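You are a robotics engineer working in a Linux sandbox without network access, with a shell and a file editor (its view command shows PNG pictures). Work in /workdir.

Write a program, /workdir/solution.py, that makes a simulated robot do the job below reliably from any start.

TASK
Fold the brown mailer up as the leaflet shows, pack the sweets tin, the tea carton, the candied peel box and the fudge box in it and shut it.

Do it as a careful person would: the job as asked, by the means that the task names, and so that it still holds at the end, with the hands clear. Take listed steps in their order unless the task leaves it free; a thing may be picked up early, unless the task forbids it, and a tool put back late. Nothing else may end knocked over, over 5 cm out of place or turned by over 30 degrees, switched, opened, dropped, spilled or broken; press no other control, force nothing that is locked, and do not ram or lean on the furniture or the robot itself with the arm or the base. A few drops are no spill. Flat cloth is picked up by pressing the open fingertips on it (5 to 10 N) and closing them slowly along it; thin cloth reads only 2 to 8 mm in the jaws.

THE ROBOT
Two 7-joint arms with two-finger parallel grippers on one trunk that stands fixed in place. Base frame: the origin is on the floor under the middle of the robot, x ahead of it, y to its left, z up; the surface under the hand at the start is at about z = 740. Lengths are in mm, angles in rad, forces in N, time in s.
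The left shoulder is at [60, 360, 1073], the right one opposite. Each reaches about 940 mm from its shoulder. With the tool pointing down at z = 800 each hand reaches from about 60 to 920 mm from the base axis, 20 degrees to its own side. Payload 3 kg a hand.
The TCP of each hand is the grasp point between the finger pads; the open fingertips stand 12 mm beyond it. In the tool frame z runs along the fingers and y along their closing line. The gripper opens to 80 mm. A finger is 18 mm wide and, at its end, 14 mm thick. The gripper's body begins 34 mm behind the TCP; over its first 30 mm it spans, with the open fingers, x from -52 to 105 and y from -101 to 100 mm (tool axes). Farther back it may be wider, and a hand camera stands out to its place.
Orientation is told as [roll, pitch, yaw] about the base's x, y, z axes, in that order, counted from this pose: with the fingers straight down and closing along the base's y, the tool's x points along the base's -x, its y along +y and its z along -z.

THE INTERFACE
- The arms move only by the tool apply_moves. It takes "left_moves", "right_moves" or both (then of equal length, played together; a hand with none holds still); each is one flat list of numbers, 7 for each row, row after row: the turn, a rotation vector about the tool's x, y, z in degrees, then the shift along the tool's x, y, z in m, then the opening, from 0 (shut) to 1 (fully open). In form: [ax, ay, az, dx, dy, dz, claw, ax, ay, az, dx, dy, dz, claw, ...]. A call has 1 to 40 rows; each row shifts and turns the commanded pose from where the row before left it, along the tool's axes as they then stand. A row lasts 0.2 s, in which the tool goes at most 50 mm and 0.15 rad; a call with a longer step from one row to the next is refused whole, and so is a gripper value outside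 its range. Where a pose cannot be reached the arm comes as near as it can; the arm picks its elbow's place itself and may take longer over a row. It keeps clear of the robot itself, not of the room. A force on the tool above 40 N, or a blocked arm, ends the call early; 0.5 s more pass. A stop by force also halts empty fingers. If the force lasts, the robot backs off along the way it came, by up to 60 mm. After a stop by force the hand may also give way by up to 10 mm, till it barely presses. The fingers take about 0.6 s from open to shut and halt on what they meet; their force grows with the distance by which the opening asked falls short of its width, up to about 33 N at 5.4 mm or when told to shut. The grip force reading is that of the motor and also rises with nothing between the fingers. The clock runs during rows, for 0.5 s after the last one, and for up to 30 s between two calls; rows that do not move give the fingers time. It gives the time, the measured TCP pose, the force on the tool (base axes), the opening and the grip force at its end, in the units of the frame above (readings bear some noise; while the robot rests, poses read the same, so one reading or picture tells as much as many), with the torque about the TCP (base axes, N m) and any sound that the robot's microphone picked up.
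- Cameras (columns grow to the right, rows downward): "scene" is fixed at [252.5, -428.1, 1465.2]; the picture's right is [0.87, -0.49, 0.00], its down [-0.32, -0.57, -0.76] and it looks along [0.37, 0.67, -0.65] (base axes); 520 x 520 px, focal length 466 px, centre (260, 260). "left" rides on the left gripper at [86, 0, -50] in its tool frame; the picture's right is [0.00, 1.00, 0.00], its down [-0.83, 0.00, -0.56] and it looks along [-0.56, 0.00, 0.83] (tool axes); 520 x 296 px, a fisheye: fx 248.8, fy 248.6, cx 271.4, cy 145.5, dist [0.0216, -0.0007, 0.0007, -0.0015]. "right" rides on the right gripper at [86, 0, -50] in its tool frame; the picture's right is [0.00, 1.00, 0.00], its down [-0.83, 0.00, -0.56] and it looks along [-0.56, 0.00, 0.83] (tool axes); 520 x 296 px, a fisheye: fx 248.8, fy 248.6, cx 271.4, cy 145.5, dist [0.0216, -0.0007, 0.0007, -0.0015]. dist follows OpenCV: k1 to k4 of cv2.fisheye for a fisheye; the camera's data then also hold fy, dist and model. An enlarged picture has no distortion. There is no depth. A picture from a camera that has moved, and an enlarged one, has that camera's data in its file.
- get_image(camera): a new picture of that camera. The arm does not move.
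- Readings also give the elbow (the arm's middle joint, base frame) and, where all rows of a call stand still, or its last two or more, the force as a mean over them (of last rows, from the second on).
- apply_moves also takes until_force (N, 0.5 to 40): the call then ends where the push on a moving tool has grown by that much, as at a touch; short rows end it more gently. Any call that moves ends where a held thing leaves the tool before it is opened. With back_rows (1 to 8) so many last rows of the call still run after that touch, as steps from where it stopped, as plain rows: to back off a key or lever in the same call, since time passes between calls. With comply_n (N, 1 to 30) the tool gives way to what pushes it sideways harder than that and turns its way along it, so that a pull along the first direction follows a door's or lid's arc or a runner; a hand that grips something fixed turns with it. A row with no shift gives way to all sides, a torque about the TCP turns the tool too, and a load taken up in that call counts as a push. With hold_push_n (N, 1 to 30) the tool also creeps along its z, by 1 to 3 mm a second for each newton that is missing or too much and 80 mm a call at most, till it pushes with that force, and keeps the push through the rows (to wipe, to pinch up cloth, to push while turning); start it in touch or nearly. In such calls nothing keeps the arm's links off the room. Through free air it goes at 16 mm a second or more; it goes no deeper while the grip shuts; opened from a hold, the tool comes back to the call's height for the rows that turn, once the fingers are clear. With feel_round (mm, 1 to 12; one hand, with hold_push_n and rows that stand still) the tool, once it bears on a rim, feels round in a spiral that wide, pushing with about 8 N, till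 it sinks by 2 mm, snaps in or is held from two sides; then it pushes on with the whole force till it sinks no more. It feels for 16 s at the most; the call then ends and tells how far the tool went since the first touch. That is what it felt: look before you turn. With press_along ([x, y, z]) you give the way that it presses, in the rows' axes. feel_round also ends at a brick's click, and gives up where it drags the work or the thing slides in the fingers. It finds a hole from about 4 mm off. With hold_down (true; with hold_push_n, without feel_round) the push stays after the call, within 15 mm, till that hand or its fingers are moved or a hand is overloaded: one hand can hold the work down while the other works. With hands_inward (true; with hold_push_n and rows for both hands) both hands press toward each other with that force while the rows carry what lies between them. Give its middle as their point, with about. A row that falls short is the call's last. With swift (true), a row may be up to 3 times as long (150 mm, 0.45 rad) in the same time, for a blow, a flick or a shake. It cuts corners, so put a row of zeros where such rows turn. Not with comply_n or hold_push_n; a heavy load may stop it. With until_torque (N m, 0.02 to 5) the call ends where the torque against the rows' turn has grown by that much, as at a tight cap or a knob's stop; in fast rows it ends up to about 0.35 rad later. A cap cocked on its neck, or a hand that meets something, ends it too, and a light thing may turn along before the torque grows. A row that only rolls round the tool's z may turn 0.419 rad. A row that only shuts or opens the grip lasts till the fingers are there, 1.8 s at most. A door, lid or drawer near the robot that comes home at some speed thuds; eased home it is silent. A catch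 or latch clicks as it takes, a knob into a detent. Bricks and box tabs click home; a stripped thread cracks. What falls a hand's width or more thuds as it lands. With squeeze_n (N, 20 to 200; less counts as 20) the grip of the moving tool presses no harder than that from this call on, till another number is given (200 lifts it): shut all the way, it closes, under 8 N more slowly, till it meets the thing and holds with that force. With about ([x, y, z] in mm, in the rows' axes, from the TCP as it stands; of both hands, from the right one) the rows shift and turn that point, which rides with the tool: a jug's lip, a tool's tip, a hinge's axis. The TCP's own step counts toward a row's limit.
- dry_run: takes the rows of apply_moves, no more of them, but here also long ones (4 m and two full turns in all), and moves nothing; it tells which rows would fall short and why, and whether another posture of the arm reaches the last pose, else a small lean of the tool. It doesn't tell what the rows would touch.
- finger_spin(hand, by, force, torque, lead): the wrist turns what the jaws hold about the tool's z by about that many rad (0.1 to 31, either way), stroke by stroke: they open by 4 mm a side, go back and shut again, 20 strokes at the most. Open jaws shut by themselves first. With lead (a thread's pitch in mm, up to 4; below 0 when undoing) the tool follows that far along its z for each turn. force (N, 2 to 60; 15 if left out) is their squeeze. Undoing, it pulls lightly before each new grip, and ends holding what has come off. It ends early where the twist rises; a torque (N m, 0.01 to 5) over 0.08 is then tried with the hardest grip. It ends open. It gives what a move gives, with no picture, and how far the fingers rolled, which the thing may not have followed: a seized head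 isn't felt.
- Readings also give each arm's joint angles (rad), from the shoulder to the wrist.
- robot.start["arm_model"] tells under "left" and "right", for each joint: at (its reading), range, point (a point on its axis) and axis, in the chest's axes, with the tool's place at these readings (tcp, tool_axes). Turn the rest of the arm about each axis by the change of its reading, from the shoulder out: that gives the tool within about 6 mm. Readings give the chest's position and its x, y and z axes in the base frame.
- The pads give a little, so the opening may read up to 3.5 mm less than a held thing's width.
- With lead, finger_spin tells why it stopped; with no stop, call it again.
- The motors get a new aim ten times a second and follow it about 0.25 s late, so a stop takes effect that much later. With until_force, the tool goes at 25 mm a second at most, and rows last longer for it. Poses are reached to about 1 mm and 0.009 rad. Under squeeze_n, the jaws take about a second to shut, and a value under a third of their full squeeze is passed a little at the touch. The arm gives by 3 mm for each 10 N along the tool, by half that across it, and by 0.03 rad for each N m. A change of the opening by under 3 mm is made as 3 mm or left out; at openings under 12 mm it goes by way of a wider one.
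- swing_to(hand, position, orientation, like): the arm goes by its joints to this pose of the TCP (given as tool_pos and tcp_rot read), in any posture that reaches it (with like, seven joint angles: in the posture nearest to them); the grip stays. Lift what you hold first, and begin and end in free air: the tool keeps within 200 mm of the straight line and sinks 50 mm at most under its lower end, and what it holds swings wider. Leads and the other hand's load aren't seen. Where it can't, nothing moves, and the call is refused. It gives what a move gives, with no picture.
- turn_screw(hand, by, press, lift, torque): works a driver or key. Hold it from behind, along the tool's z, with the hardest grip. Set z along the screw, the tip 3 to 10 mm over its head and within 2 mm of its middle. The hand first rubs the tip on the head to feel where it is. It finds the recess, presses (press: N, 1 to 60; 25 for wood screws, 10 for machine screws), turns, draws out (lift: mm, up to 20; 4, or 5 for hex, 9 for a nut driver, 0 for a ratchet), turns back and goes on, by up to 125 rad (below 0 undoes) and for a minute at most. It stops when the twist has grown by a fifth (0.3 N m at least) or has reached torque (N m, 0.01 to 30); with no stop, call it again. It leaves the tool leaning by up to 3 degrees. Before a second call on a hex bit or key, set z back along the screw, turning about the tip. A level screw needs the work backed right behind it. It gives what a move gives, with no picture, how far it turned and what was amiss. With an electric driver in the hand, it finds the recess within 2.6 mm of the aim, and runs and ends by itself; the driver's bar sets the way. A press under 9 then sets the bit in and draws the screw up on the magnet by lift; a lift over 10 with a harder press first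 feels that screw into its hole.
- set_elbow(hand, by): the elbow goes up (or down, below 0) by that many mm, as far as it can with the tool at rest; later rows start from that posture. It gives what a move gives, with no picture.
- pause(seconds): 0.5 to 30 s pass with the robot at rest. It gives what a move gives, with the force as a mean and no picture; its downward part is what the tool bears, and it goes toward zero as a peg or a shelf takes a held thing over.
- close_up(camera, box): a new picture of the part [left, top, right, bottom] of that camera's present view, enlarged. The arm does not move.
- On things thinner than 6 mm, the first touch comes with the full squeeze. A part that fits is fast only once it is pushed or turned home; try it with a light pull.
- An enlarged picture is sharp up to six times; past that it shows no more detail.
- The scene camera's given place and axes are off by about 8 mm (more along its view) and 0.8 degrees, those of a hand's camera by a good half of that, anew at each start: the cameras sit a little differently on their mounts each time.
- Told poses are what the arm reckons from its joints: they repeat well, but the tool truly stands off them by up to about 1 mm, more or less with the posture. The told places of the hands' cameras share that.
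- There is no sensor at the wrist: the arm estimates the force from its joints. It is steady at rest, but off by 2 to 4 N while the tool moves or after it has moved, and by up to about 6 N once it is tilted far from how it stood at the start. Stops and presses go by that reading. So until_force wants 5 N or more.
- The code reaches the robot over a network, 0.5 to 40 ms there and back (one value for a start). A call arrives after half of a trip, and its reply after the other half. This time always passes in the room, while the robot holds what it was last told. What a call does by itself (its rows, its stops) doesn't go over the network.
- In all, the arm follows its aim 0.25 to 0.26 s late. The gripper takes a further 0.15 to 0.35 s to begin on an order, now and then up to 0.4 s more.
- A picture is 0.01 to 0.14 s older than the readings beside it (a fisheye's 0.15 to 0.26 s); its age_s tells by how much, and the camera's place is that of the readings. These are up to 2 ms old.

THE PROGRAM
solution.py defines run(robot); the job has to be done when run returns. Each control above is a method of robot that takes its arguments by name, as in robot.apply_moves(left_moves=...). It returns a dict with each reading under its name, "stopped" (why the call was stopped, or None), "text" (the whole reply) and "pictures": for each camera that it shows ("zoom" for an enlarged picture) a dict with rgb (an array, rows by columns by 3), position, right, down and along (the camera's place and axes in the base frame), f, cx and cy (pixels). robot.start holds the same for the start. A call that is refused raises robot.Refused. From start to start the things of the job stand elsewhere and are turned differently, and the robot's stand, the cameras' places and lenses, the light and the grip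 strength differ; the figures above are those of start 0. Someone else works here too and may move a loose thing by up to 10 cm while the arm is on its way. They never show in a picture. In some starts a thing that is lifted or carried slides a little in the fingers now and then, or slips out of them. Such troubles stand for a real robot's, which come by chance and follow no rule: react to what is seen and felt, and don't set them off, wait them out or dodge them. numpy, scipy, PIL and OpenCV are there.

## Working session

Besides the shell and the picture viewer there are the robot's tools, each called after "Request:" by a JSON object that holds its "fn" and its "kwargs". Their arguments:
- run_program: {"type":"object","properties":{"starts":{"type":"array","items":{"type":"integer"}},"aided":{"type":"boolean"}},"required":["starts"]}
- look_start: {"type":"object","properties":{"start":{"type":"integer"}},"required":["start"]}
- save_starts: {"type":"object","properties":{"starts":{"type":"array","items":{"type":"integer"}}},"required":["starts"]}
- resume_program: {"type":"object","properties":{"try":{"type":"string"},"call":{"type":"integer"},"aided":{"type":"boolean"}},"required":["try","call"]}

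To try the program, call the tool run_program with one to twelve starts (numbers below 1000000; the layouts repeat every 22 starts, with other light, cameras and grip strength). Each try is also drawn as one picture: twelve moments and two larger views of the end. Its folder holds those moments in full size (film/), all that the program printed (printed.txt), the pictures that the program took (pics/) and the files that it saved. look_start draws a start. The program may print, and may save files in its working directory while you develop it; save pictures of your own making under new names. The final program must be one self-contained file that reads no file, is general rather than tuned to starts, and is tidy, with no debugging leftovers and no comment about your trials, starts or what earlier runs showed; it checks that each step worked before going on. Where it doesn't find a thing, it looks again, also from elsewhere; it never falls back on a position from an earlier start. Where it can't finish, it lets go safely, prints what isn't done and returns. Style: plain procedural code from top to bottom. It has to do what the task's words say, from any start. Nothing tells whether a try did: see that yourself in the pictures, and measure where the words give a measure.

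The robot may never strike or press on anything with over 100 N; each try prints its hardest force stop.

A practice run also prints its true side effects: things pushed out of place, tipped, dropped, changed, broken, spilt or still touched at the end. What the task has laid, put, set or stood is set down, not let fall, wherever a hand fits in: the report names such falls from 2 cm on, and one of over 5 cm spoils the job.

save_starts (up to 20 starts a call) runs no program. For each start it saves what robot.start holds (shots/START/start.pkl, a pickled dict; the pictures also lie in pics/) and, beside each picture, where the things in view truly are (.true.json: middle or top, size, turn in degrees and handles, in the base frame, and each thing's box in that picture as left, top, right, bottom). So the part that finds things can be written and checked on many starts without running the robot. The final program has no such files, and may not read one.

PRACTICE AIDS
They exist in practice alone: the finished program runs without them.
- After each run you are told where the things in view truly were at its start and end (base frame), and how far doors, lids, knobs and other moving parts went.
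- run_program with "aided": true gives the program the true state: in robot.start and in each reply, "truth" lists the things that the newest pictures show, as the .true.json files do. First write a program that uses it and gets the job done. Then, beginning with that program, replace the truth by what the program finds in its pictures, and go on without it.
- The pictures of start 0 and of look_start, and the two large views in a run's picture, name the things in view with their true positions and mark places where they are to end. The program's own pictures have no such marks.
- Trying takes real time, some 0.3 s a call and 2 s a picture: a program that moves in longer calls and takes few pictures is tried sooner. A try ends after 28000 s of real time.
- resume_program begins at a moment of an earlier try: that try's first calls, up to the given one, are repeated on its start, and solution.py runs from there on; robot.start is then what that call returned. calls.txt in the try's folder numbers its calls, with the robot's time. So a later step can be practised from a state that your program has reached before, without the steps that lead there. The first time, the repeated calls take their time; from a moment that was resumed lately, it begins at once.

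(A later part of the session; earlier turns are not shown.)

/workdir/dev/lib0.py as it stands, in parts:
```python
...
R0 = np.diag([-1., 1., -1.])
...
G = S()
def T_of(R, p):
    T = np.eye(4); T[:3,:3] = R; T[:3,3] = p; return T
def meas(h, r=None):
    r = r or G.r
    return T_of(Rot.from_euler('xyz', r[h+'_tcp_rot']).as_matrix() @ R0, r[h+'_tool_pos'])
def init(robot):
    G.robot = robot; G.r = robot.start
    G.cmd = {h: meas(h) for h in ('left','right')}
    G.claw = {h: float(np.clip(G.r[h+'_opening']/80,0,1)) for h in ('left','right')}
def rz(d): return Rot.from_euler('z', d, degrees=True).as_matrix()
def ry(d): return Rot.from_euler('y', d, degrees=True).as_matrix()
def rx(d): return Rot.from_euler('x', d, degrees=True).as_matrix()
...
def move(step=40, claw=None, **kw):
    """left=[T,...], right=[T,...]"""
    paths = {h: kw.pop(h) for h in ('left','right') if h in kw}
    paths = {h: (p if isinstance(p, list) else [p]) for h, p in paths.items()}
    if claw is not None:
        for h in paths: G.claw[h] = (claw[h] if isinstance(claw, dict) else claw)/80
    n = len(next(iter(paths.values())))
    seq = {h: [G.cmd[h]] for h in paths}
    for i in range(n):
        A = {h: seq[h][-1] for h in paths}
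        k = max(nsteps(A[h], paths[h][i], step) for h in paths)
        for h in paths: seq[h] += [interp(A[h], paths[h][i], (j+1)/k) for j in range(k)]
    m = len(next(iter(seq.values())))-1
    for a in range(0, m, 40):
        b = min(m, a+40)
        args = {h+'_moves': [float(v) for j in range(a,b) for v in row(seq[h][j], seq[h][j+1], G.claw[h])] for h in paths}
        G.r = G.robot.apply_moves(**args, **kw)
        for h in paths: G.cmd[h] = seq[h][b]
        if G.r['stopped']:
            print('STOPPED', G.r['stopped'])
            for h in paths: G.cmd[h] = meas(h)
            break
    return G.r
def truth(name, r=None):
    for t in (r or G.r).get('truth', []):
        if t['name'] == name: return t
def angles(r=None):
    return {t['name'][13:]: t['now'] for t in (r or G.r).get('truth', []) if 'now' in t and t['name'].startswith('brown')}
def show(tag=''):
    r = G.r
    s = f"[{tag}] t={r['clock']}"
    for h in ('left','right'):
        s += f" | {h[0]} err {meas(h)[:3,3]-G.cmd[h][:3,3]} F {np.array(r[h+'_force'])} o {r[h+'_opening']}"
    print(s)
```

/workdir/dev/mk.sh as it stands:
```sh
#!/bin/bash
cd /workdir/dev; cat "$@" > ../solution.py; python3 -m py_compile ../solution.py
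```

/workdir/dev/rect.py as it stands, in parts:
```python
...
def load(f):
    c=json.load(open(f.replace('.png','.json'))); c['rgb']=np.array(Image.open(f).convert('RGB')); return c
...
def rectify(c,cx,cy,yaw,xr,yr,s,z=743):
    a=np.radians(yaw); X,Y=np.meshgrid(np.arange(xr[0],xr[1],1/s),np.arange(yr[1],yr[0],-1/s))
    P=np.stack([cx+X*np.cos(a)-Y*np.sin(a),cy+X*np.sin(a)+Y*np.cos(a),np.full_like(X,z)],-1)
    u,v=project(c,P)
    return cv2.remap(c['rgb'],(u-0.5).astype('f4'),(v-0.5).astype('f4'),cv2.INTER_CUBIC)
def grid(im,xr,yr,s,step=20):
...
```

View /workdir/pics/a.png

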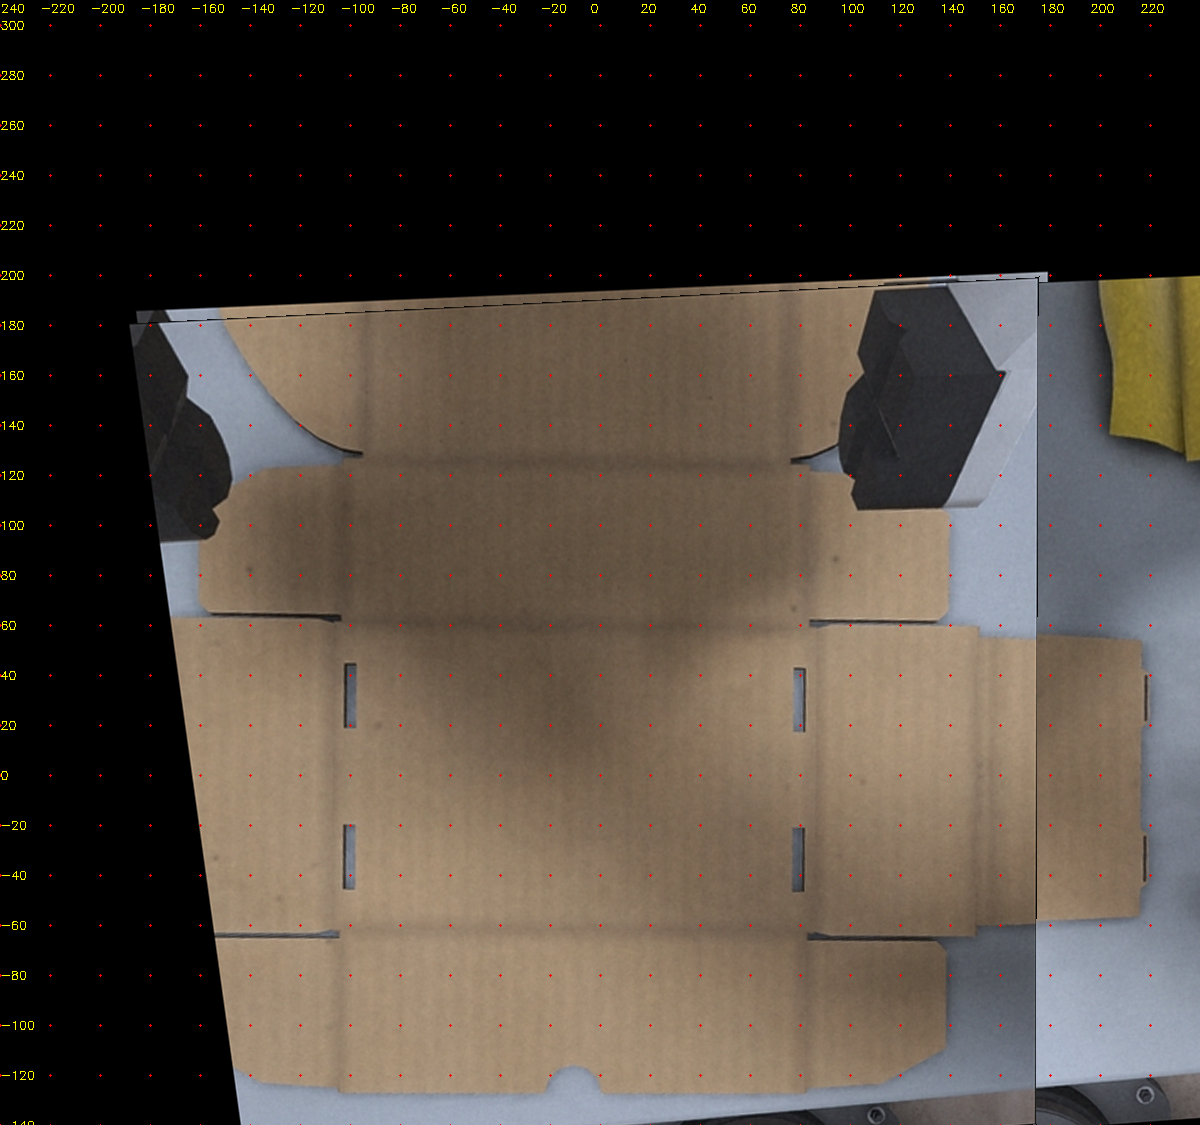

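```bash
cd /workdir/dev; cat > e2.py <<'EOF'
def proj(c,P):
    d=np.array(P)-np.array(c['position']); return c['f']*(d@c['right'])/(d@c['along'])+c['cx'], c['f']*(d@c['down'])/(d@c['along'])+c['cy']
def run(robot):
    init(robot)
    sc = robot.start['pictures']['scene']
    ims=[]
    p=np.array([520,-60,1050.])
    for R,o in [(rz(90)@ry(0)@rx(0)@R0,80),(rx(35)@rz(90)@R0,80),(rx(35)@rz(90)@R0,0),(rx(35)@rz(0)@R0,0)]:
        move(right=[T_of(R,p)]*4, claw=o); show()
        u,v=proj(sc,p-R[:,2]*15)
        w=130 if len(ims) in (0,3) else 60
        z=robot.close_up(camera='scene', box=[int(u-w),int(v-w),int(u+w),int(v+w)])
        ims.append(z['pictures']['zoom']['rgb'])
    move(right=T_of(R0,[350,-350,1050]), claw=80)
    for box in ([165,255,310,400],[280,265,410,395],[185,350,310,475]):
        robot.close_up(camera='scene', box=box)
    Image.fromarray(np.vstack([np.hstack(ims[:2]),np.hstack(ims[2:])])).save('fing.png')
EOF
./mk.sh lib0.py e2.py
```

```text
(no output)
```

Request:
{"fn": "run_program", "kwargs": {"starts": [2]}}

```text
start 2: the program ran to its end; ended at 14 s after 12 calls; force stops 0; side effects: none; picture: runs/005_start2/film.png
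truly, at the start (base frame, mm): brown mailer middle [563.0, 153.0, 741.0], turned -95.0 degrees; sweets tin middle [544.0, 437.0, 750.0], turned -1.0 degrees; brown mailer inside top [567.0, 153.0, 743.0], turned -95.0 degrees; tea carton middle [644.0, 496.0, 750.0], turned 43.0 degrees; candied peel box middle [753.0, 469.0, 749.0], turned 83.0 degrees; fudge box middle [745.0, 365.0, 750.0], turned 179.0 degrees; brown mailer right wall top middle [549.0, -6.0, 741.0], turned to 0.0 degrees (shut 90.0, open 0.0); brown mailer right outer wall middle [552.0, 29.0, 741.0], turned to -0.0 degrees (shut 90.0, open 0.0); brown mailer right inner wall middle [546.0, -40.0, 741.0], turned to 0.0 degrees (shut 90.0, open 0.0); brown mailer right back ear middle [642.0, 30.0, 741.0], turned to 0.0 degrees (shut 90.0, open 0.0); brown mailer left inner wall middle [581.0, 347.0, 741.0], turned to 0.0 degrees (shut 90.0, open 0.0); brown mailer right front ear middle [464.0, 46.0, 741.0], turned to -0.0 degrees (shut 90.0, open 0.0); holder side middle [567.0, -185.0, 766.0], turned -90.0 degrees; brown mailer left wall top middle [578.0, 313.0, 741.0], turned to 0.0 degrees (shut 90.0, open 0.0); brown mailer left front ear middle [485.0, 277.0, 741.0], turned to -0.0 degrees (shut 90.0, open 0.0); brown mailer right lid wing middle [733.0, 32.0, 741.0], turned to 0.0 degrees (shut 90.0, open 0.0)
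truly, at the end (base frame, mm): brown mailer middle [563.0, 153.0, 741.0], turned -95.0 degrees; sweets tin middle [544.0, 437.0, 750.0], turned -1.0 degrees; brown mailer inside top [567.0, 153.0, 743.0], turned -95.0 degrees; tea carton middle [644.0, 496.0, 750.0], turned 43.0 degrees; candied peel box middle [753.0, 469.0, 749.0], turned 83.0 degrees; fudge box middle [745.0, 365.0, 750.0], turned 179.0 degrees; holder side middle [475.0, -185.0, 766.0], turned -90.0 degrees; brown mailer left inner wall middle [581.0, 347.0, 741.0], turned to 0.0 degrees (shut 90.0, open 0.0); brown mailer left wall top middle [578.0, 313.0, 741.0], turned to 0.0 degrees (shut 90.0, open 0.0); brown mailer left front ear middle [485.0, 277.0, 741.0], turned to -0.0 degrees (shut 90.0, open 0.0); holder side middle [521.0, -185.0, 766.0], turned -90.0 degrees; brown mailer left outer wall middle [575.0, 278.0, 741.0], turned to -0.0 degrees (shut 90.0, open 0.0); holder side middle [567.0, -185.0, 766.0], turned -90.0 degrees; napkin holder middle [603.0, -420.0, 747.0], turned -90.0 degrees; brown mailer left back ear middle [663.0, 261.0, 741.0], turned to 0.0 degrees (shut 90.0, open 0.0); brown mailer front wall middle [474.0, 161.0, 741.0], turned to 0.0 degrees (shut 90.0, open 0.0)
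truly, parts that move: brown mailer right wall top turns from 90 (shut) to 0 (open) degrees: 0 at the start, 0 to 0 on the way, 0 at the end; brown mailer right outer wall turns from 90 (shut) to 0 (open) degrees: -0 at the start, -0 to -0 on the way, -0 at the end; brown mailer right inner wall turns from 90 (shut) to 0 (open) degrees: 0 at the start, 0 to 0 on the way, 0 at the end; brown mailer right back ear turns from 90 (shut) to 0 (open) degrees: 0 at the start, 0 to 0 on the way, 0 at the end; brown mailer left inner wall turns from 90 (shut) to 0 (open) degrees: 0 at the start, 0 to 0 on the way, 0 at the end; brown mailer right front ear turns from 90 (shut) to 0 (open) degrees: -0 at the start, -0 to -0 on the way, -0 at the end; brown mailer left wall top turns from 90 (shut) to 0 (open) degrees: 0 at the start, 0 to 0 on the way, 0 at the end; brown mailer left front ear turns from 90 (shut) to 0 (open) degrees: -0 at the start, -0 to -0 on the way, -0 at the end
[] t=3.5 | l err [ 0.  -0.1  0. ] F [-1.3  0.   1.2] o 80.0 | r err [-0.8 -0.3 -0.3] F [ 1.7 -0.7  0. ] o 80.0
[] t=5.7 | l err [ 0.  -0.1  0. ] F [-0.4  1.6  2.9] o 80.0 | r err [ 0.1 -0.4 -0.2] F [ 1.3 -1.7  0.1] o 80.0
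[] t=8.1 | l err [0. 0. 0.] F [-0.4  1.6  2.9] o 80.0 | r err [ 0.2 -0.3 -0.2] F [ 1.3 -1.7  0.2] o 0.0
[] t=11.7 | l err [0. 0. 0.] F [-0.4  1.6  2.3] o 80.0 | r err [ 0.  -0.6 -0.2] F [ 0.1 -0.1  1.2] o 0.0
```

View /workdir/runs/005_start2/fing.png

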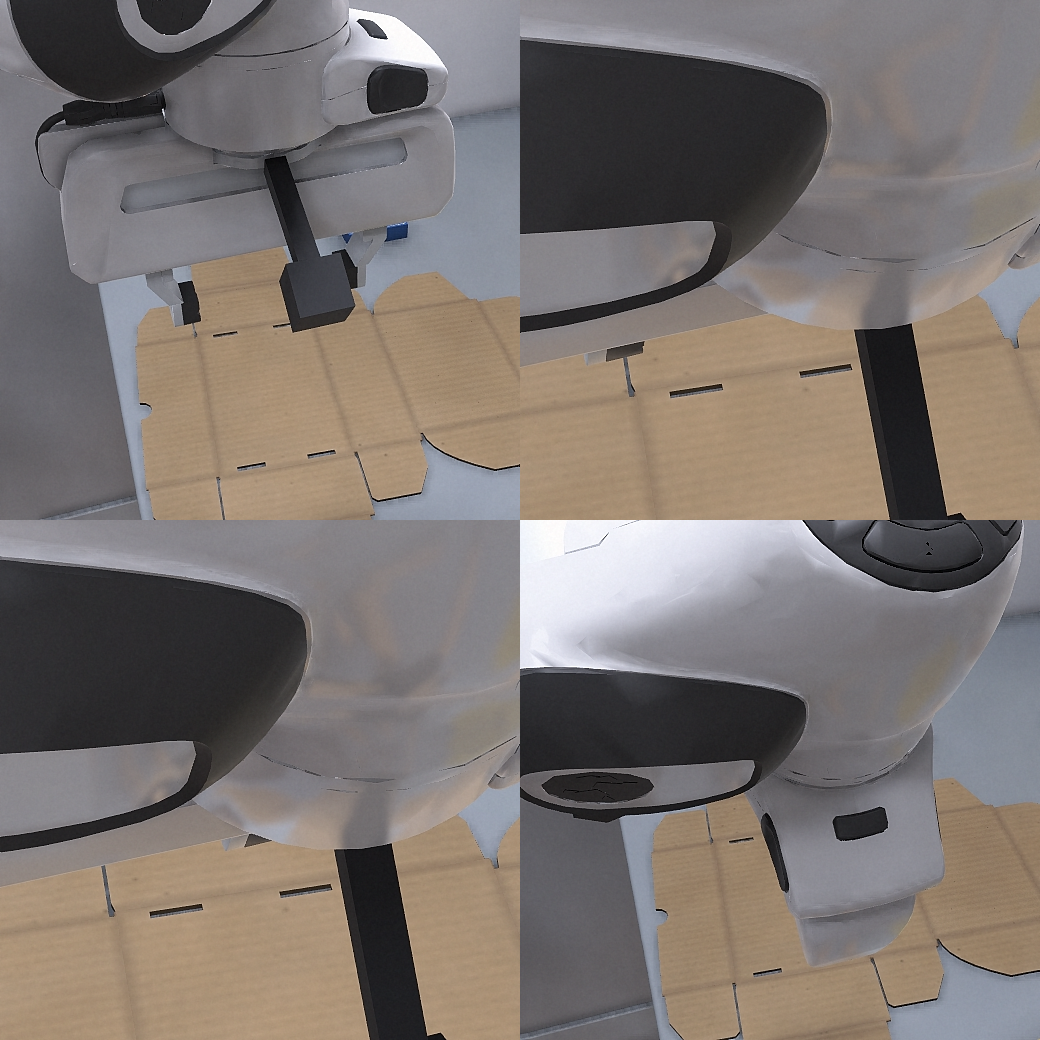

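```bash
cd /workdir; ls runs/005_start2/pics; python3 -c "
import sys,glob; sys.path.insert(0,'dev')
from rect import *
xr=(-240,240); yr=(-140,310)
fs=sorted(glob.glob('runs/005_start2/pics/*zoom.png'))[-3:]
a,b,c=[rectify(load(f),563,153,-95,xr,yr,2.5) for f in fs]
o=np.where(b.sum(2,keepdims=True)>0,b,c); o=np.where(o.sum(2,keepdims=True)>0,o,a)
Image.fromarray(grid(o,xr,yr,2.5)).save('pics/a.png')
"
```

```text
000_left.json
000_left.png
000_right.json
000_right.png
000_scene.json
000_scene.png
002_zoom.json
002_zoom.png
005_zoom.json
005_zoom.png
007_zoom.json
007_zoom.png
010_zoom.json
010_zoom.png
012_zoom.json
012_zoom.png
013_zoom.json
013_zoom.png
014_zoom.json
014_zoom.png
```

View /workdir/pics/a.png

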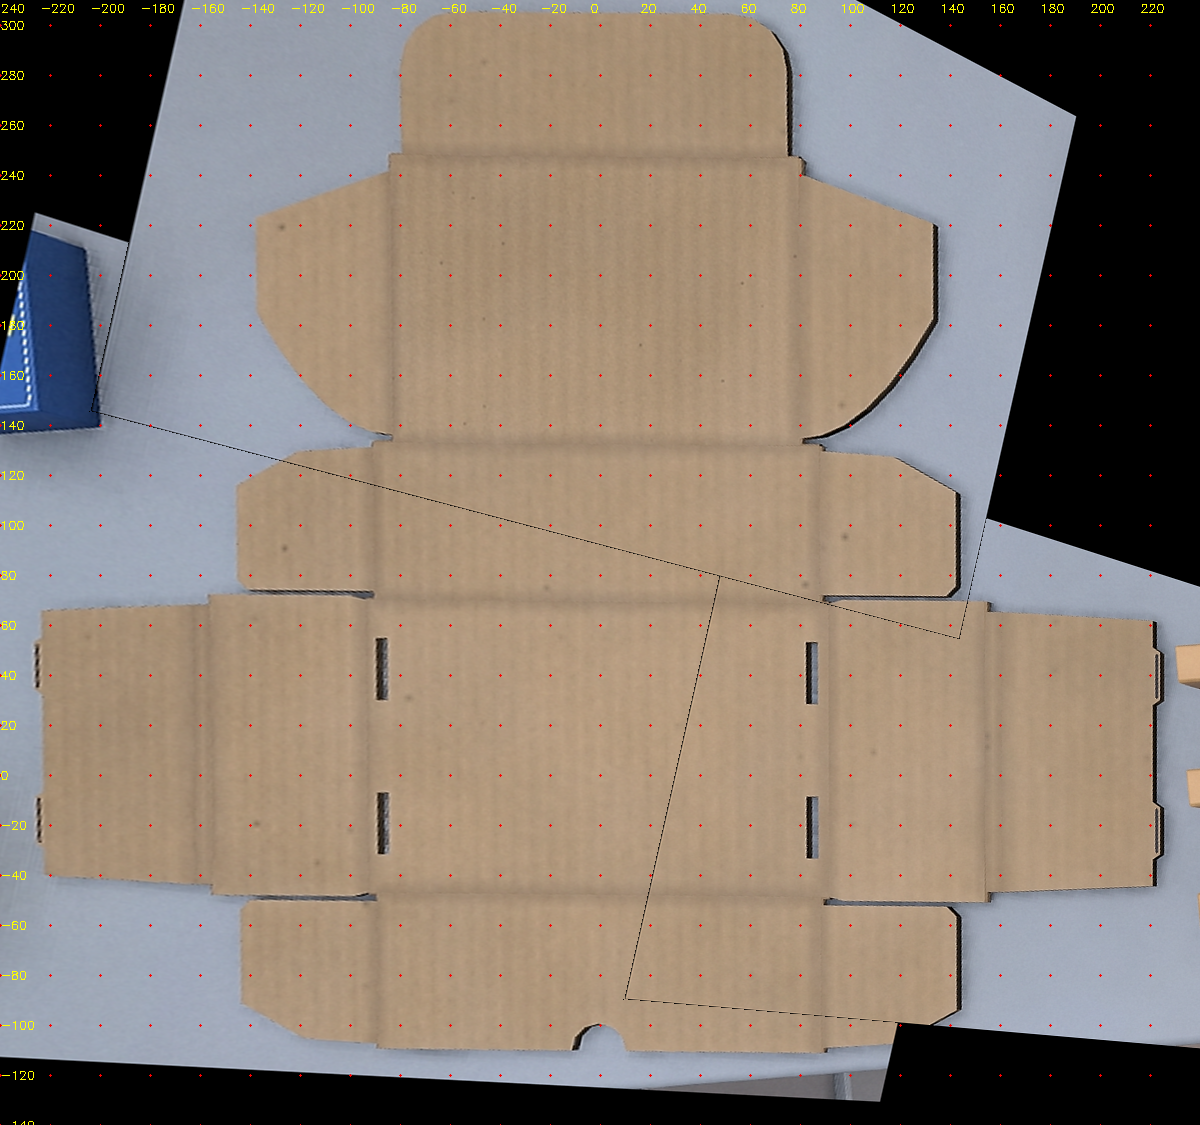

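```bash
cd /workdir/dev; cat >> lib0.py <<'EOF'
def mp(x, y, z, yaw=0, tx=0, ty=0):
    """fingertip middle at box-frame x,y,z; yaw 0 = camera toward -y of box, fingers closing along box x"""
    R = rx(tx) @ ry(ty) @ rz(yaw+90) @ R0
    return G.B @ T_of(R, np.array([x,y,z]) - 12*R[:,2])
def tip(h):
    return (np.linalg.inv(G.B) @ meas(h) @ [0,0,12,1])[:3]
def st(tag='', keys=None):
    r = G.r; s = f"[{tag}] t={r['clock']}"
    for h in ('left','right'):
        s += f" |{h[0]} {tip(h)} F{G.B[:3,:3].T@np.array(r[h+'_force'])}"
    a = angles()
    s += ' '+' '.join(f"{''.join(w[0] for w in k.split())}={v:.0f}" for k,v in a.items() if abs(v)>0.4)
    m = truth('brown mailer')
    if m: s += f" M{(np.linalg.inv(G.B)@(m['centre']+[1]))[:3]} {m['yaw']:.0f}/{m['tilt']}"
    print(s)
def setB(x,y,yaw): G.B = T_of(rz(yaw), [x,y,740])
def proj(c,P):
    d=np.array(P)-np.array(c['position']); return c['f']*(d@c['right'])/(d@c['along'])+c['cx'], c['f']*(d@c['down'])/(d@c['along'])+c['cy']
G.ims=[]
def snap(x=0,y=0,z=30,w=90):
    sc = G.sc; u,v = proj(sc,(G.B@[x,y,z,1])[:3])
    u=np.clip(u,w,520-w); v=np.clip(v,w,520-w)
    G.ims.append(G.robot.close_up(camera='scene', box=[int(u-w),int(v-w),int(u+w),int(v+w)])['pictures']['zoom']['rgb'])
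def sheet(name='sheet.png', n=3):
    ims=list(G.ims)
    while len(ims)%n: ims.append(np.zeros_like(ims[0]))
    Image.fromarray(np.vstack([np.hstack(ims[i:i+n]) for i in range(0,len(ims),n)])).save(name)
EOF
cat > e3.py <<'EOF'
def run(robot):
    init(robot); G.sc=robot.start['pictures']['scene']
    setB(563,153,-95)
    move(left=mp(-40,100,150,-90),right=mp(30,-140,150,0),claw=dict(left=60,right=0))
    move(left=mp(-30,100,20,-180),right=mp(30,-135,20,0)); st('above')
    robot.get_image(camera='right')
    move(left=mp(-30,100,-2,-180),step=2); st('hold')
    move(right=mp(30,-135,-3,0),step=2,until_force=6); st('table')
    z0=tip('right')[2]
    move(right=[mp(30,-135,z0+1.5,0)]); st('table')
    move(right=[mp(30,-128,z0+1.5,0)],step=2); st('push')
    for a in (5,10,20,30,45):
        move(right=[mp(30,-59-60*np.cos(np.radians(a))-9,z0+1.5+60*np.sin(np.radians(a)),0)],step=2); st(f'a{a}')
        if a==20: snap(30,-100)
    move(right=[mp(30,-59-42-9,25,0)],step=4); st('under')
    move(right=[mp(30,-59-1.5-9,30,0)],step=4); st('90');  snap(30,-100)
    move(right=[mp(30,-59-60-9,30,0)],step=4); st('released'); snap(30,-100)
    G.r=robot.pause(seconds=5); st('wait')
    G.r=robot.pause(seconds=25); st('wait')
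    sheet()
EOF
./mk.sh lib0.py e3.py
```

```text
(no output)
```

Request:
{"fn": "run_program", "kwargs": {"starts": [2], "aided": true}}

```text
start 2: the program ran to its end; ended at 60 s after 20 calls; force stops 1, the hardest at 40 N; side effects: gift box back is still touched; picture: runs/006_start2/film.png
truly, at the start (base frame, mm): brown mailer middle [563.0, 153.0, 741.0], turned -95.0 degrees; sweets tin middle [544.0, 437.0, 750.0], turned -1.0 degrees; brown mailer inside top [567.0, 153.0, 743.0], turned -95.0 degrees; tea carton middle [644.0, 496.0, 750.0], turned 43.0 degrees; candied peel box middle [753.0, 469.0, 749.0], turned 83.0 degrees; fudge box middle [745.0, 365.0, 750.0], turned 179.0 degrees; brown mailer right wall top middle [549.0, -6.0, 741.0], turned to 0.0 degrees (shut 90.0, open 0.0); brown mailer right outer wall middle [552.0, 29.0, 741.0], turned to -0.0 degrees (shut 90.0, open 0.0); brown mailer right inner wall middle [546.0, -40.0, 741.0], turned to 0.0 degrees (shut 90.0, open 0.0); brown mailer right back ear middle [642.0, 30.0, 741.0], turned to 0.0 degrees (shut 90.0, open 0.0); brown mailer left inner wall middle [581.0, 347.0, 741.0], turned to 0.0 degrees (shut 90.0, open 0.0); brown mailer right front ear middle [464.0, 46.0, 741.0], turned to -0.0 degrees (shut 90.0, open 0.0); holder side middle [567.0, -185.0, 766.0], turned -90.0 degrees; brown mailer left wall top middle [578.0, 313.0, 741.0], turned to 0.0 degrees (shut 90.0, open 0.0); brown mailer left front ear middle [485.0, 277.0, 741.0], turned to -0.0 degrees (shut 90.0, open 0.0); brown mailer right lid wing middle [733.0, 32.0, 741.0], turned to 0.0 degrees (shut 90.0, open 0.0)
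truly, at the end (base frame, mm): brown mailer middle [567.0, 153.0, 741.0], turned -95.0 degrees; sweets tin middle [544.0, 437.0, 750.0], turned -1.0 degrees; brown mailer inside top [571.0, 153.0, 743.0], turned -95.0 degrees; tea carton middle [644.0, 496.0, 750.0], turned 43.0 degrees; candied peel box middle [753.0, 469.0, 749.0], turned 83.0 degrees; fudge box middle [745.0, 365.0, 750.0], turned 179.0 degrees; brown mailer back wall middle [657.0, 145.0, 741.0], turned to -0.0 degrees (shut 90.0, open 0.0); brown mailer left back ear middle [666.0, 261.0, 742.0], turned to 0.0 degrees (shut 90.0, open 0.0); brown mailer lid middle [745.0, 137.0, 741.0], turned to 0.0 degrees (shut 90.0, open 0.0); brown mailer front wall middle [477.0, 161.0, 741.0], turned to -0.0 degrees (shut 90.0, open 0.0); brown mailer left lid wing middle [756.0, 242.0, 742.0], turned to 0.0 degrees (shut 90.0, open 0.0); brown mailer right front ear middle [467.0, 45.0, 742.0], turned to 0.0 degrees (shut 90.0, open 0.0); brown mailer left outer wall middle [578.0, 278.0, 741.0], turned to -0.0 degrees (shut 90.0, open 0.0); brown mailer right back ear middle [645.0, 29.0, 742.0], turned to 0.0 degrees (shut 90.0, open 0.0); brown mailer right lid wing middle [736.0, 32.0, 742.0], turned to 0.0 degrees (shut 90.0, open 0.0); brown mailer left wall top middle [581.0, 312.0, 741.0], turned to -0.0 degrees (shut 90.0, open 0.0)
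truly, parts that move: brown mailer right wall top turns from 90 (shut) to 0 (open) degrees: 0 at the start, 0 to 0 on the way, 0 at the end; brown mailer right outer wall turns from 90 (shut) to 0 (open) degrees: -0 at the start, -0 to -0 on the way, 0 at the end; brown mailer right inner wall turns from 90 (shut) to 0 (open) degrees: 0 at the start, 0 to 0 on the way, 0 at the end; brown mailer right back ear turns from 90 (shut) to 0 (open) degrees: 0 at the start, 0 to 0 on the way, 0 at the end; brown mailer left inner wall turns from 90 (shut) to 0 (open) degrees: 0 at the start, 0 to 0 on the way, 0 at the end; brown mailer right front ear turns from 90 (shut) to 0 (open) degrees: -0 at the start, -0 to -0 on the way, 0 at the end; brown mailer left wall top turns from 90 (shut) to 0 (open) degrees: 0 at the start, 0 to 0 on the way, -0 at the end; brown mailer left front ear turns from 90 (shut) to 0 (open) degrees: -0 at the start, -0 to -0 on the way, 0 at the end
[above] t=7.6 |l [-30.1 100.4  20.5] F[-0.1 -0.2  1.1] |r [  29.9 -135.5   20.9] F[0.3 2.5 1.2]  M[-0.  0.  1.] -95/0
[hold] t=10.3 |l [-30.  100.6   3.4] F[-2.5 -4.9 12.1] |r [  30.1 -135.7   21.1] F[0.3 2.6 1.2]  M[-0.1  1.   1. ] -95/0
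STOPPED stopped in row 12 (right hand): the force on the tool passed its limit at 40 N (the readings are from after the stop); the commanded pose is now the measured one
[table] t=13.4 |l [-30.  100.5   3.6] F[-1.2 -0.2  0.6] |r [  29.5 -135.5    0.3] F[-0.8  0.8  0.4]  M[-0.1  1.   2. ] -95/0
[table] t=14.1 |l [-30.  100.5   3.6] F[-1.5 -0.5  1.1] |r [  29.7 -134.6    1.5] F[-0.3  0.7  0.4]  M[-0.1  1.   2. ] -95/0
[push] t=15.4 |l [-29.9 100.8   3.6] F[-0.9  0.3  0.9] |r [  30.6 -127.9    1.4] F[-0.6 -0.4  0.4]  M[-0.3  3.   2. ] -95/0
[a5] t=16.6 |l [-30.  100.5   3.6] F[-1.1 -0.2  0.8] |r [  30.4 -127.6    6.5] F[-0.6  1.5  0. ]  M[-0.3  3.   2. ] -95/0
[a10] t=17.7 |l [-30.  100.5   3.6] F[-1.  -0.4  0.7] |r [  30.1 -127.4   11.7] F[ 0.4  1.1 -1.6]  M[-0.3  3.   2. ] -95/0
[a20] t=19.4 |l [-30.  100.5   3.6] F[-1.  -0.2  0.8] |r [  30.7 -123.7   21.6] F[0.8 0.6 0.3]  M[-0.3  3.   2. ] -95/0
[a30] t=21.2 |l [-30.  100.5   3.6] F[-1.  -0.3  0.8] |r [  30.5 -119.8   31.4] F[-1.3  0.3 -0.9]  M[-0.3  3.   2. ] -95/0
[a45] t=23.3 |l [-29.9 100.6   3.6] F[-1.  -0.6  1.1] |r [  30.7 -110.5   44.3] F[-1.3  0.7 -0.3]  M[-0.3  4.   2. ] -95/0
[under] t=24.9 |l [-30.  100.5   3.6] F[-0.9 -0.7  1.5] |r [  30.8 -109.3   25.1] F[-0.9  0.   1.1]  M[-0.3  4.   2. ] -95/0
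[90] t=25.8 |l [-30.  100.5   3.6] F[-0.9 -0.3  0.8] |r [  30.6 -108.6   25.6] F[-0.8 -0.1  0.4]  M[-0.3  4.   2. ] -95/0
[released] t=29.4 |l [-30.  100.5   3.6] F[-1.1 -0.4  1. ] |r [  30.1 -167.4   25.4] F[-0.3  0.9 -0.4]  M[-0.3  4.   2. ] -95/0
[wait] t=34.9 |l [-30.  100.5   3.6] F[-1.1 -0.4  0.9] |r [  30.1 -167.    25.5] F[-0.5  0.8 -0.3]  M[-0.3  4.   1. ] -95/0
[wait] t=60.5 |l [-30.  100.5   3.6] F[-1.  -0.2  0.9] |r [  30.1 -167.    25.5] F[-0.5  0.9 -0.3]  M[-0.3  4.   1. ] -95/0
```

```bash
cd /workdir/dev; python3 - <<'EOF'
s=open('lib0.py').read()
s=s.replace("""        if G.r['stopped']:
""","""        ex=[l for l in G.r['text'].split('\\n') if not l.startswith(('clock','left_','right_','chest','left joints','right joints'))]
        if ex and not G.r['stopped']: print('   NOTE', ex)
        if G.r['stopped']:
""")
open('lib0.py','w').write(s)
EOF
cat > e3.py <<'EOF'
def run(robot):
    init(robot); G.sc=robot.start['pictures']['scene']
    setB(563,153,-95)
    move(left=mp(-150,0,150,-90),right=mp(60,-140,150,0),claw=dict(left=80,right=0))
    move(left=mp(-150,0,12,-90),right=mp(60,-135,12,0)); st('above')
    robot.get_image(camera='right')
    move(left=mp(-150,0,-5,-90),right=mp(60,-135,0.5,0),step=1.5); st('hold')
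    X=60
    move(right=[mp(X,-125,0.5,0)],step=2); st('push')
    for a in (5,10,20,30,45):
        move(right=[mp(X,-59-57*np.cos(np.radians(a))-9,0.5+60*np.sin(np.radians(a)),0)],step=2); st(f'a{a}')
        if a==20: snap(30,-100)
    move(right=[mp(X,-59-42-9,25,0)],step=4); st('under')
    move(right=[mp(X,-59-1.5-9,30,0)],step=4); st('90');  snap(30,-100)
    move(right=[mp(X,-59-60-9,30,0)],step=4); st('released'); snap(30,-100)
    G.r=robot.pause(seconds=5); st('wait')
    G.r=robot.pause(seconds=25); st('wait')
    sheet()
EOF
./mk.sh lib0.py e3.py
```

```text
(no output)
```

Request:
{"fn": "run_program", "kwargs": {"starts": [2], "aided": true}}

```text
start 2: the program ran to its end; ended at 56 s after 18 calls; force stops 0; side effects: gift box left side is still touched; gift box left roll is still touched; picture: runs/007_start2/film.png
truly, at the start (base frame, mm): brown mailer middle [563.0, 153.0, 741.0], turned -95.0 degrees; sweets tin middle [544.0, 437.0, 750.0], turned -1.0 degrees; brown mailer inside top [567.0, 153.0, 743.0], turned -95.0 degrees; tea carton middle [644.0, 496.0, 750.0], turned 43.0 degrees; candied peel box middle [753.0, 469.0, 749.0], turned 83.0 degrees; fudge box middle [745.0, 365.0, 750.0], turned 179.0 degrees; brown mailer right wall top middle [549.0, -6.0, 741.0], turned to 0.0 degrees (shut 90.0, open 0.0); brown mailer right outer wall middle [552.0, 29.0, 741.0], turned to -0.0 degrees (shut 90.0, open 0.0); brown mailer right inner wall middle [546.0, -40.0, 741.0], turned to 0.0 degrees (shut 90.0, open 0.0); brown mailer right back ear middle [642.0, 30.0, 741.0], turned to 0.0 degrees (shut 90.0, open 0.0); brown mailer left inner wall middle [581.0, 347.0, 741.0], turned to 0.0 degrees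 (shut 90.0, open 0.0); brown mailer right front ear middle [464.0, 46.0, 741.0], turned to -0.0 degrees (shut 90.0, open 0.0); holder side middle [567.0, -185.0, 766.0], turned -90.0 degrees; brown mailer left wall top middle [578.0, 313.0, 741.0], turned to 0.0 degrees (shut 90.0, open 0.0); brown mailer left front ear middle [485.0, 277.0, 741.0], turned to -0.0 degrees (shut 90.0, open 0.0); brown mailer right lid wing middle [733.0, 32.0, 741.0], turned to 0.0 degrees (shut 90.0, open 0.0)
truly, at the end (base frame, mm): brown mailer middle [571.0, 153.0, 742.0], turned -93.0 degrees; sweets tin middle [544.0, 437.0, 750.0], turned -1.0 degrees; brown mailer inside top [575.0, 153.0, 743.0], turned -93.0 degrees; tea carton middle [644.0, 496.0, 750.0], turned 43.0 degrees; candied peel box middle [753.0, 469.0, 749.0], turned 83.0 degrees; fudge box middle [745.0, 365.0, 750.0], turned 179.0 degrees; brown mailer left wall top middle [580.0, 313.0, 741.0], turned to 0.7 degrees (shut 90.0, open 0.0); brown mailer left outer wall middle [578.0, 278.0, 741.0], turned to -0.1 degrees (shut 90.0, open 0.0); brown mailer left inner wall middle [582.0, 347.0, 742.0], turned to -0.0 degrees (shut 90.0, open 0.0); brown mailer front wall middle [481.0, 159.0, 742.0], turned to 0.3 degrees (shut 90.0, open 0.0); brown mailer right front ear middle [475.0, 43.0, 742.0], turned to -0.0 degrees (shut 90.0, open 0.0); brown mailer left front ear middle [489.0, 275.0, 742.0], turned to 0.6 degrees (shut 90.0, open 0.0); brown mailer left back ear middle [667.0, 264.0, 742.0], turned to 0.6 degrees (shut 90.0, open 0.0); brown mailer right outer wall middle [564.0, 29.0, 742.0], turned to 0.0 degrees (shut 90.0, open 0.0); brown mailer back wall middle [661.0, 148.0, 742.0],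 turned to -0.0 degrees (shut 90.0, open 0.0); brown mailer right wall top middle [562.0, -6.0, 742.0], turned to -0.0 degrees (shut 90.0, open 0.0)
truly, parts that move: brown mailer right wall top turns from 90 (shut) to 0 (open) degrees: 0 at the start, 0 to 0 on the way, -0 at the end; brown mailer right outer wall turns from 90 (shut) to 0 (open) degrees: -0 at the start, -0 to -0 on the way, 0 at the end; brown mailer right inner wall turns from 90 (shut) to 0 (open) degrees: 0 at the start, 0 to 0 on the way, -0 at the end; brown mailer right back ear turns from 90 (shut) to 0 (open) degrees: 0 at the start, 0 to 0 on the way, 0 at the end; brown mailer left inner wall turns from 90 (shut) to 0 (open) degrees: 0 at the start, 0 to 0 on the way, -0 at the end; brown mailer right front ear turns from 90 (shut) to 0 (open) degrees: -0 at the start, -0 to -0 on the way, -0 at the end; brown mailer left wall top turns from 90 (shut) to 0 (open) degrees: 0 at the start, 0 to 1 on the way, 0.7 at the end; brown mailer left front ear turns from 90 (shut) to 0 (open) degrees: -0 at the start, -0 to 5.7 on the way, 0.6 at the end
[above] t=4.3 |l [-149.9    0.    12.6] F[-1.7  0.8  2.8] |r [  59.8 -135.6   13.2] F[-0.1  0.2  0.7]  M[-0.  0.  1.] -95/0
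[hold] t=7.2 |l [-149.8    0.5    3.3] F[-2.1 -5.8 19.7] |r [  60.1 -136.2    0.6] F[ 1.9  0.8 -1.3]  M[-0.1  1.   1. ] -95/0
[push] t=8.8 |l [-150.2    1.5    3.4] F[-1.7 -3.7 17.8] |r [  60.6 -127.6    0.2] F[ 2.4 -3.7  2. ] lwt=0 M[-0.3  3.   2. ] -95/0
[a5] t=9.9 |l [-150.2    1.7    3.4] F[-1.6 -2.7 17.4] |r [  60.6 -126.7    4.4] F[ 1.  -2.7  0.3] lwt=0 low=1 fw=1 lfe=1 lbe=1 M[-0.3  4.   3. ] -95/1
[a10] t=11.0 |l [-150.3    1.8    3.4] F[-1.5 -2.5 17.3] |r [  60.7 -126.5    9.6] F[ 0.7 -2.9  0.1] lwt=0 low=2 fw=2 lfe=2 lbe=2 M[-0.3  4.   5. ] -94/2
[a20] t=12.8 |l [-150.2    2.2    3.6] F[-1.4 -1.6 16.9] |r [  60.3 -124.9   19.5] F[ 0.9 -4.7  0.4] lwt=1 low=4 fw=5 lfe=4 lbe=4 bw=0 M[-1.4  4.9 10. ] -94/5
[a30] t=14.5 |l [-150.     3.     3.4] F[-0.5  0.7 15.9] |r [  60.4 -120.7   29. ] F[-0.9 -3.4 -1. ] lwt=1 low=7 fw=6 lfe=6 lbe=6 bw=1 M[-1.7  7.9 14. ] -93/7
[a45] t=16.7 |l [-149.7    3.1    3.3] F[-0.4  0.5 16.6] |r [  60.3 -109.1   43.2] F[-0.8  1.5 -0.3] lwt=1 lfe=1 lbe=1 M[-0.8  9.   2. ] -93/0
[under] t=18.2 |l [-149.8    3.1    3.3] F[-0.7  0.1 16.9] |r [  60.2 -110.9   25.5] F[-0.2  1.1 -0.2] lwt=1 lfe=1 lbe=1 M[-0.8  9.   2. ] -93/0
[90] t=20.9 |l [-149.8    3.1    3.3] F[-0.4 -1.2 17.5] |r [ 60.2 -70.2  29.9] F[-1.9 -0.1  0.1] lwt=1 lfe=1 lbe=1 M[-0.8  9.   2. ] -93/0
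[released] t=24.5 |l [-149.8    3.1    3.3] F[-0.3 -1.  17.3] |r [  60.5 -128.6   30.8] F[-0.5  0.4  0.1] lwt=1 lfe=1 lbe=1 M[-0.7  8.   2. ] -93/0
[wait] t=30.1 |l [-149.8    3.1    3.3] F[-0.6 -1.1 17.1] |r [  60.5 -128.6   30.8] F[-0.5  0.4  0. ] lwt=1 lfe=1 lbe=1 M[-0.7  8.   2. ] -93/0
[wait] t=55.6 |l [-149.8    3.2    3.3] F[-0.8 -1.1 17.2] |r [  60.5 -128.6   30.8] F[-0.5  0.4  0. ] lwt=1 lfe=1 lbe=1 M[-0.7  8.   2. ] -93/0
```

```bash
cd /workdir/dev; cat > e3.py <<'EOF'
def run(robot):
    init(robot); G.sc=robot.start['pictures']['scene']
    setB(563,153,-95)
    L=lambda z: mp(-70,35,z,-90,-12,-20)
    X=72
    move(left=L(150),right=mp(X,-140,150,0),claw=dict(left=0,right=0))
    move(left=L(18),right=mp(X,-135,12,0)); st('above')
    robot.get_image(camera='right')
    move(left=L(0),right=mp(X,-135,0.5,0),step=1.5); st('hold')
    move(right=[mp(X,-126,0.5,0)],step=2); st('push')
    for a in (5,10,20,30,45):
        move(right=[mp(X,-59-57*np.cos(np.radians(a))-9,0.5+60*np.sin(np.radians(a)),0)],step=2); st(f'a{a}')
        if a==20: snap(30,-100)
    def at(a,z=30):
        a=np.radians(a); return mp(X,-59-(z-1.5)/np.tan(a)-1.5/np.sin(a)-9,z,0)
    move(right=at(50),step=4); st('under')
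    for a in (60,75,90):
        move(right=at(a),step=4); st(f'{a}')
        if a==90: snap(30,-100)
        move(right=mp(X,-140,30,0),step=8); st('released')
        if angles()['front wall']<28: break
    snap(30,-100)
    G.r=robot.pause(seconds=5); st('wait')
    G.r=robot.pause(seconds=25); st('wait')
    sheet()
EOF
./mk.sh lib0.py e3.py
```

```text
(no output)
```

Request:
{"fn": "run_program", "kwargs": {"starts": [2], "aided": true}}

```text
start 2: the program ran to its end; ended at 52 s after 17 calls; force stops 0; side effects: gift box is still touched; picture: runs/008_start2/film.png
truly, at the start (base frame, mm): brown mailer middle [563.0, 153.0, 741.0], turned -95.0 degrees; sweets tin middle [544.0, 437.0, 750.0], turned -1.0 degrees; brown mailer inside top [567.0, 153.0, 743.0], turned -95.0 degrees; tea carton middle [644.0, 496.0, 750.0], turned 43.0 degrees; candied peel box middle [753.0, 469.0, 749.0], turned 83.0 degrees; fudge box middle [745.0, 365.0, 750.0], turned 179.0 degrees; brown mailer right wall top middle [549.0, -6.0, 741.0], turned to 0.0 degrees (shut 90.0, open 0.0); brown mailer right outer wall middle [552.0, 29.0, 741.0], turned to -0.0 degrees (shut 90.0, open 0.0); brown mailer right inner wall middle [546.0, -40.0, 741.0], turned to 0.0 degrees (shut 90.0, open 0.0); brown mailer right back ear middle [642.0, 30.0, 741.0], turned to 0.0 degrees (shut 90.0, open 0.0); brown mailer left inner wall middle [581.0, 347.0, 741.0], turned to 0.0 degrees (shut 90.0, open 0.0); brown mailer right front ear middle [464.0, 46.0, 741.0], turned to -0.0 degrees (shut 90.0, open 0.0); holder side middle [567.0, -185.0, 766.0], turned -90.0 degrees; brown mailer left wall top middle [578.0, 313.0, 741.0], turned to 0.0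 degrees (shut 90.0, open 0.0); brown mailer left front ear middle [485.0, 277.0, 741.0], turned to -0.0 degrees (shut 90.0, open 0.0); brown mailer right lid wing middle [733.0, 32.0, 741.0], turned to 0.0 degrees (shut 90.0, open 0.0)
truly, at the end (base frame, mm): brown mailer middle [567.0, 152.0, 741.0], turned -94.0 degrees; sweets tin middle [544.0, 437.0, 750.0], turned -1.0 degrees; brown mailer inside top [571.0, 152.0, 743.0], turned -94.0 degrees; tea carton middle [644.0, 496.0, 750.0], turned 43.0 degrees; candied peel box middle [753.0, 469.0, 749.0], turned 83.0 degrees; fudge box middle [745.0, 365.0, 750.0], turned 179.0 degrees; brown mailer left outer wall middle [575.0, 277.0, 742.0], turned to 0.0 degrees (shut 90.0, open 0.0); brown mailer left back ear middle [663.0, 262.0, 742.0], turned to 0.0 degrees (shut 90.0, open 0.0); brown mailer right front ear middle [470.0, 42.0, 742.0], turned to 0.0 degrees (shut 90.0, open 0.0); brown mailer back wall middle [657.0, 146.0, 741.0], turned to 0.0 degrees (shut 90.0, open 0.0); brown mailer left wall top middle [577.0, 312.0, 742.0], turned to -0.0 degrees (shut 90.0, open 0.0); brown mailer front wall middle [477.0, 158.0, 742.0], turned to 0.4 degrees (shut 90.0, open 0.0); brown mailer left inner wall middle [580.0, 346.0, 742.0], turned to -0.0 degrees (shut 90.0, open 0.0); brown mailer left front ear middle [485.0, 274.0, 742.0], turned to 0.0 degrees (shut 90.0, open 0.0); brown mailer left lid wing middle [753.0, 246.0, 741.0], turned to 0.0 degrees (shut 90.0, open 0.0); brown mailer right outer wall middle [558.0, 28.0, 742.0], turned to -0.0 degrees (shut 90.0, open 0.0)
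truly, parts that move: brown mailer right wall top turns from 90 (shut) to 0 (open) degrees: 0 at the start, 0 to 0 on the way, -0 at the end; brown mailer right outer wall turns from 90 (shut) to 0 (open) degrees: -0 at the start, -0 to -0 on the way, -0 at the end; brown mailer right inner wall turns from 90 (shut) to 0 (open) degrees: 0 at the start, 0 to 0 on the way, 0 at the end; brown mailer right back ear turns from 90 (shut) to 0 (open) degrees: 0 at the start, 0 to 0 on the way, 0 at the end; brown mailer left inner wall turns from 90 (shut) to 0 (open) degrees: 0 at the start, 0 to 0 on the way, -0 at the end; brown mailer right front ear turns from 90 (shut) to 0 (open) degrees: -0 at the start, -0 to -0 on the way, 0 at the end; brown mailer left wall top turns from 90 (shut) to 0 (open) degrees: 0 at the start, 0 to 0 on the way, -0 at the end; brown mailer left front ear turns from 90 (shut) to 0 (open) degrees: -0 at the start, -0 to -0 on the way, 0 at the end
[above] t=4.3 |l [-69.9  35.9  18.3] F[-1.3  0.4  2.2] |r [  71.9 -136.2   12.6] F[-0.3 -0.1  0.5]  M[-0.  0.  1.] -95/0
[hold] t=7.2 |l [-70.2  36.    6.6] F[ 0.4 -4.9 15.8] |r [  71.6 -135.5    0.4] F[0.5 1.1 0.2]  M[-0.1  1.   1. ] -95/0
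[push] t=8.8 |l [-70.5  36.9   6.4] F[ 0.5 -2.7 15.2] |r [  72.3 -127.9    0.5] F[ 2.5 -3.4  2.2]  M[-0.2  2.   2. ] -94/0
[a5] t=9.9 |l [-70.5  37.2   6.4] F[ 0.8 -1.8 14.8] |r [  73.1 -126.2    4. ] F[ 1.9 -2.2  0.3] fw=3 M[0.7 3.1 2. ] -94/0
[a10] t=11.0 |l [-70.5  37.3   6.4] F[ 0.7 -1.6 14.5] |r [  71.5 -124.4   10.8] F[ 0.6 -0.   1.6] fw=0 M[0.6 4.1 1. ] -94/0
[a20] t=12.8 |l [-70.5  37.3   6.3] F[ 0.7 -1.9 15.1] |r [  72.  -122.    20.8] F[ 0.7 -0.2  2.2] fw=0 M[0.6 4.1 1. ] -94/0
[a30] t=14.5 |l [-70.5  37.3   6.3] F[ 0.7 -1.6 14.8] |r [  71.9 -117.8   30.2] F[-0.3  0.3 -0.2] fw=0 M[0.6 4.1 1. ] -94/0
[a45] t=16.7 |l [-70.5  37.3   6.3] F[ 0.8 -1.6 14.9] |r [  72.4 -109.1   43.6] F[-0.7  1.6 -0.2] fw=0 M[0.6 4.1 1. ] -94/0
[under] t=18.2 |l [-70.5  37.3   6.3] F[ 0.9 -1.8 15.2] |r [ 71.9 -94.7  30.2] F[-0.4  0.8 -0.2] fw=0 M[0.6 4.1 1. ] -94/0
[60] t=19.1 |l [-70.5  37.3   6.3] F[ 0.9 -1.7 15. ] |r [ 72.4 -87.1  30.5] F[-1.2 -0.6  0.5] fw=0 M[0.6 4.1 1. ] -94/0
[released] t=21.2 |l [-70.5  37.3   6.3] F[ 0.8 -1.6 15.2] |r [  72.3 -141.    30.1] F[-1.1  0.3 -0.6] fw=0 M[0.6 4.1 1. ] -94/0
[wait] t=26.8 |l [-70.5  37.3   6.3] F[ 0.7 -1.6 14.8] |r [  72.3 -140.9   30.1] F[-1.   0.2 -0.6] fw=0 M[0.6 4.1 1. ] -94/0
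[wait] t=52.3 |l [-70.5  37.4   6.3] F[ 0.7 -1.5 14.9] |r [  72.3 -140.9   30.1] F[-1.   0.3 -0.7]  M[0.6 4.1 1. ] -94/0
```

```bash
cd /workdir/dev; cat > e3.py <<'EOF'
def run(robot):
    init(robot); G.sc=robot.start['pictures']['scene']
    setB(563,153,-95)
    L=lambda z: mp(-35,30,z,0,-28,0)
    X=65
    P=lambda y,z: mp(X,y-14,z,90)
    move(left=L(150),right=P(-140,150),claw=dict(left=80,right=0))
    move(left=L(20),right=P(-127,12)); st('above')
    robot.get_image(camera='right')
    move(left=L(-1),right=P(-127,0.5),step=1.5); st('hold')
    move(right=[P(-118,0.5)],step=2); st('push')
    for a in (5,10,20,30,45):
        move(right=[P(-59-(58-a*0.1)*np.cos(np.radians(a)),0.5+60*np.sin(np.radians(a)))],step=2); st(f'a{a}')
        if a==20: snap(30,-100)
    def at(a,z=30):
        a=np.radians(a); return P(-59-(z-1.5)/np.tan(a)-1.5/np.sin(a),z)
    move(right=at(50),step=4); st('under')
    for a in (60,75,90):
        move(right=at(a),step=4); st(f'{a}')
        if a==90: snap(30,-100)
        move(right=P(-130,30),step=8); st('released')
        if angles()['front wall']<28: break
    snap(30,-100)
    G.r=robot.pause(seconds=5); st('wait')
    G.r=robot.pause(seconds=25); st('wait')
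    sheet()
EOF
./mk.sh lib0.py e3.py
```

```text
(no output)
```

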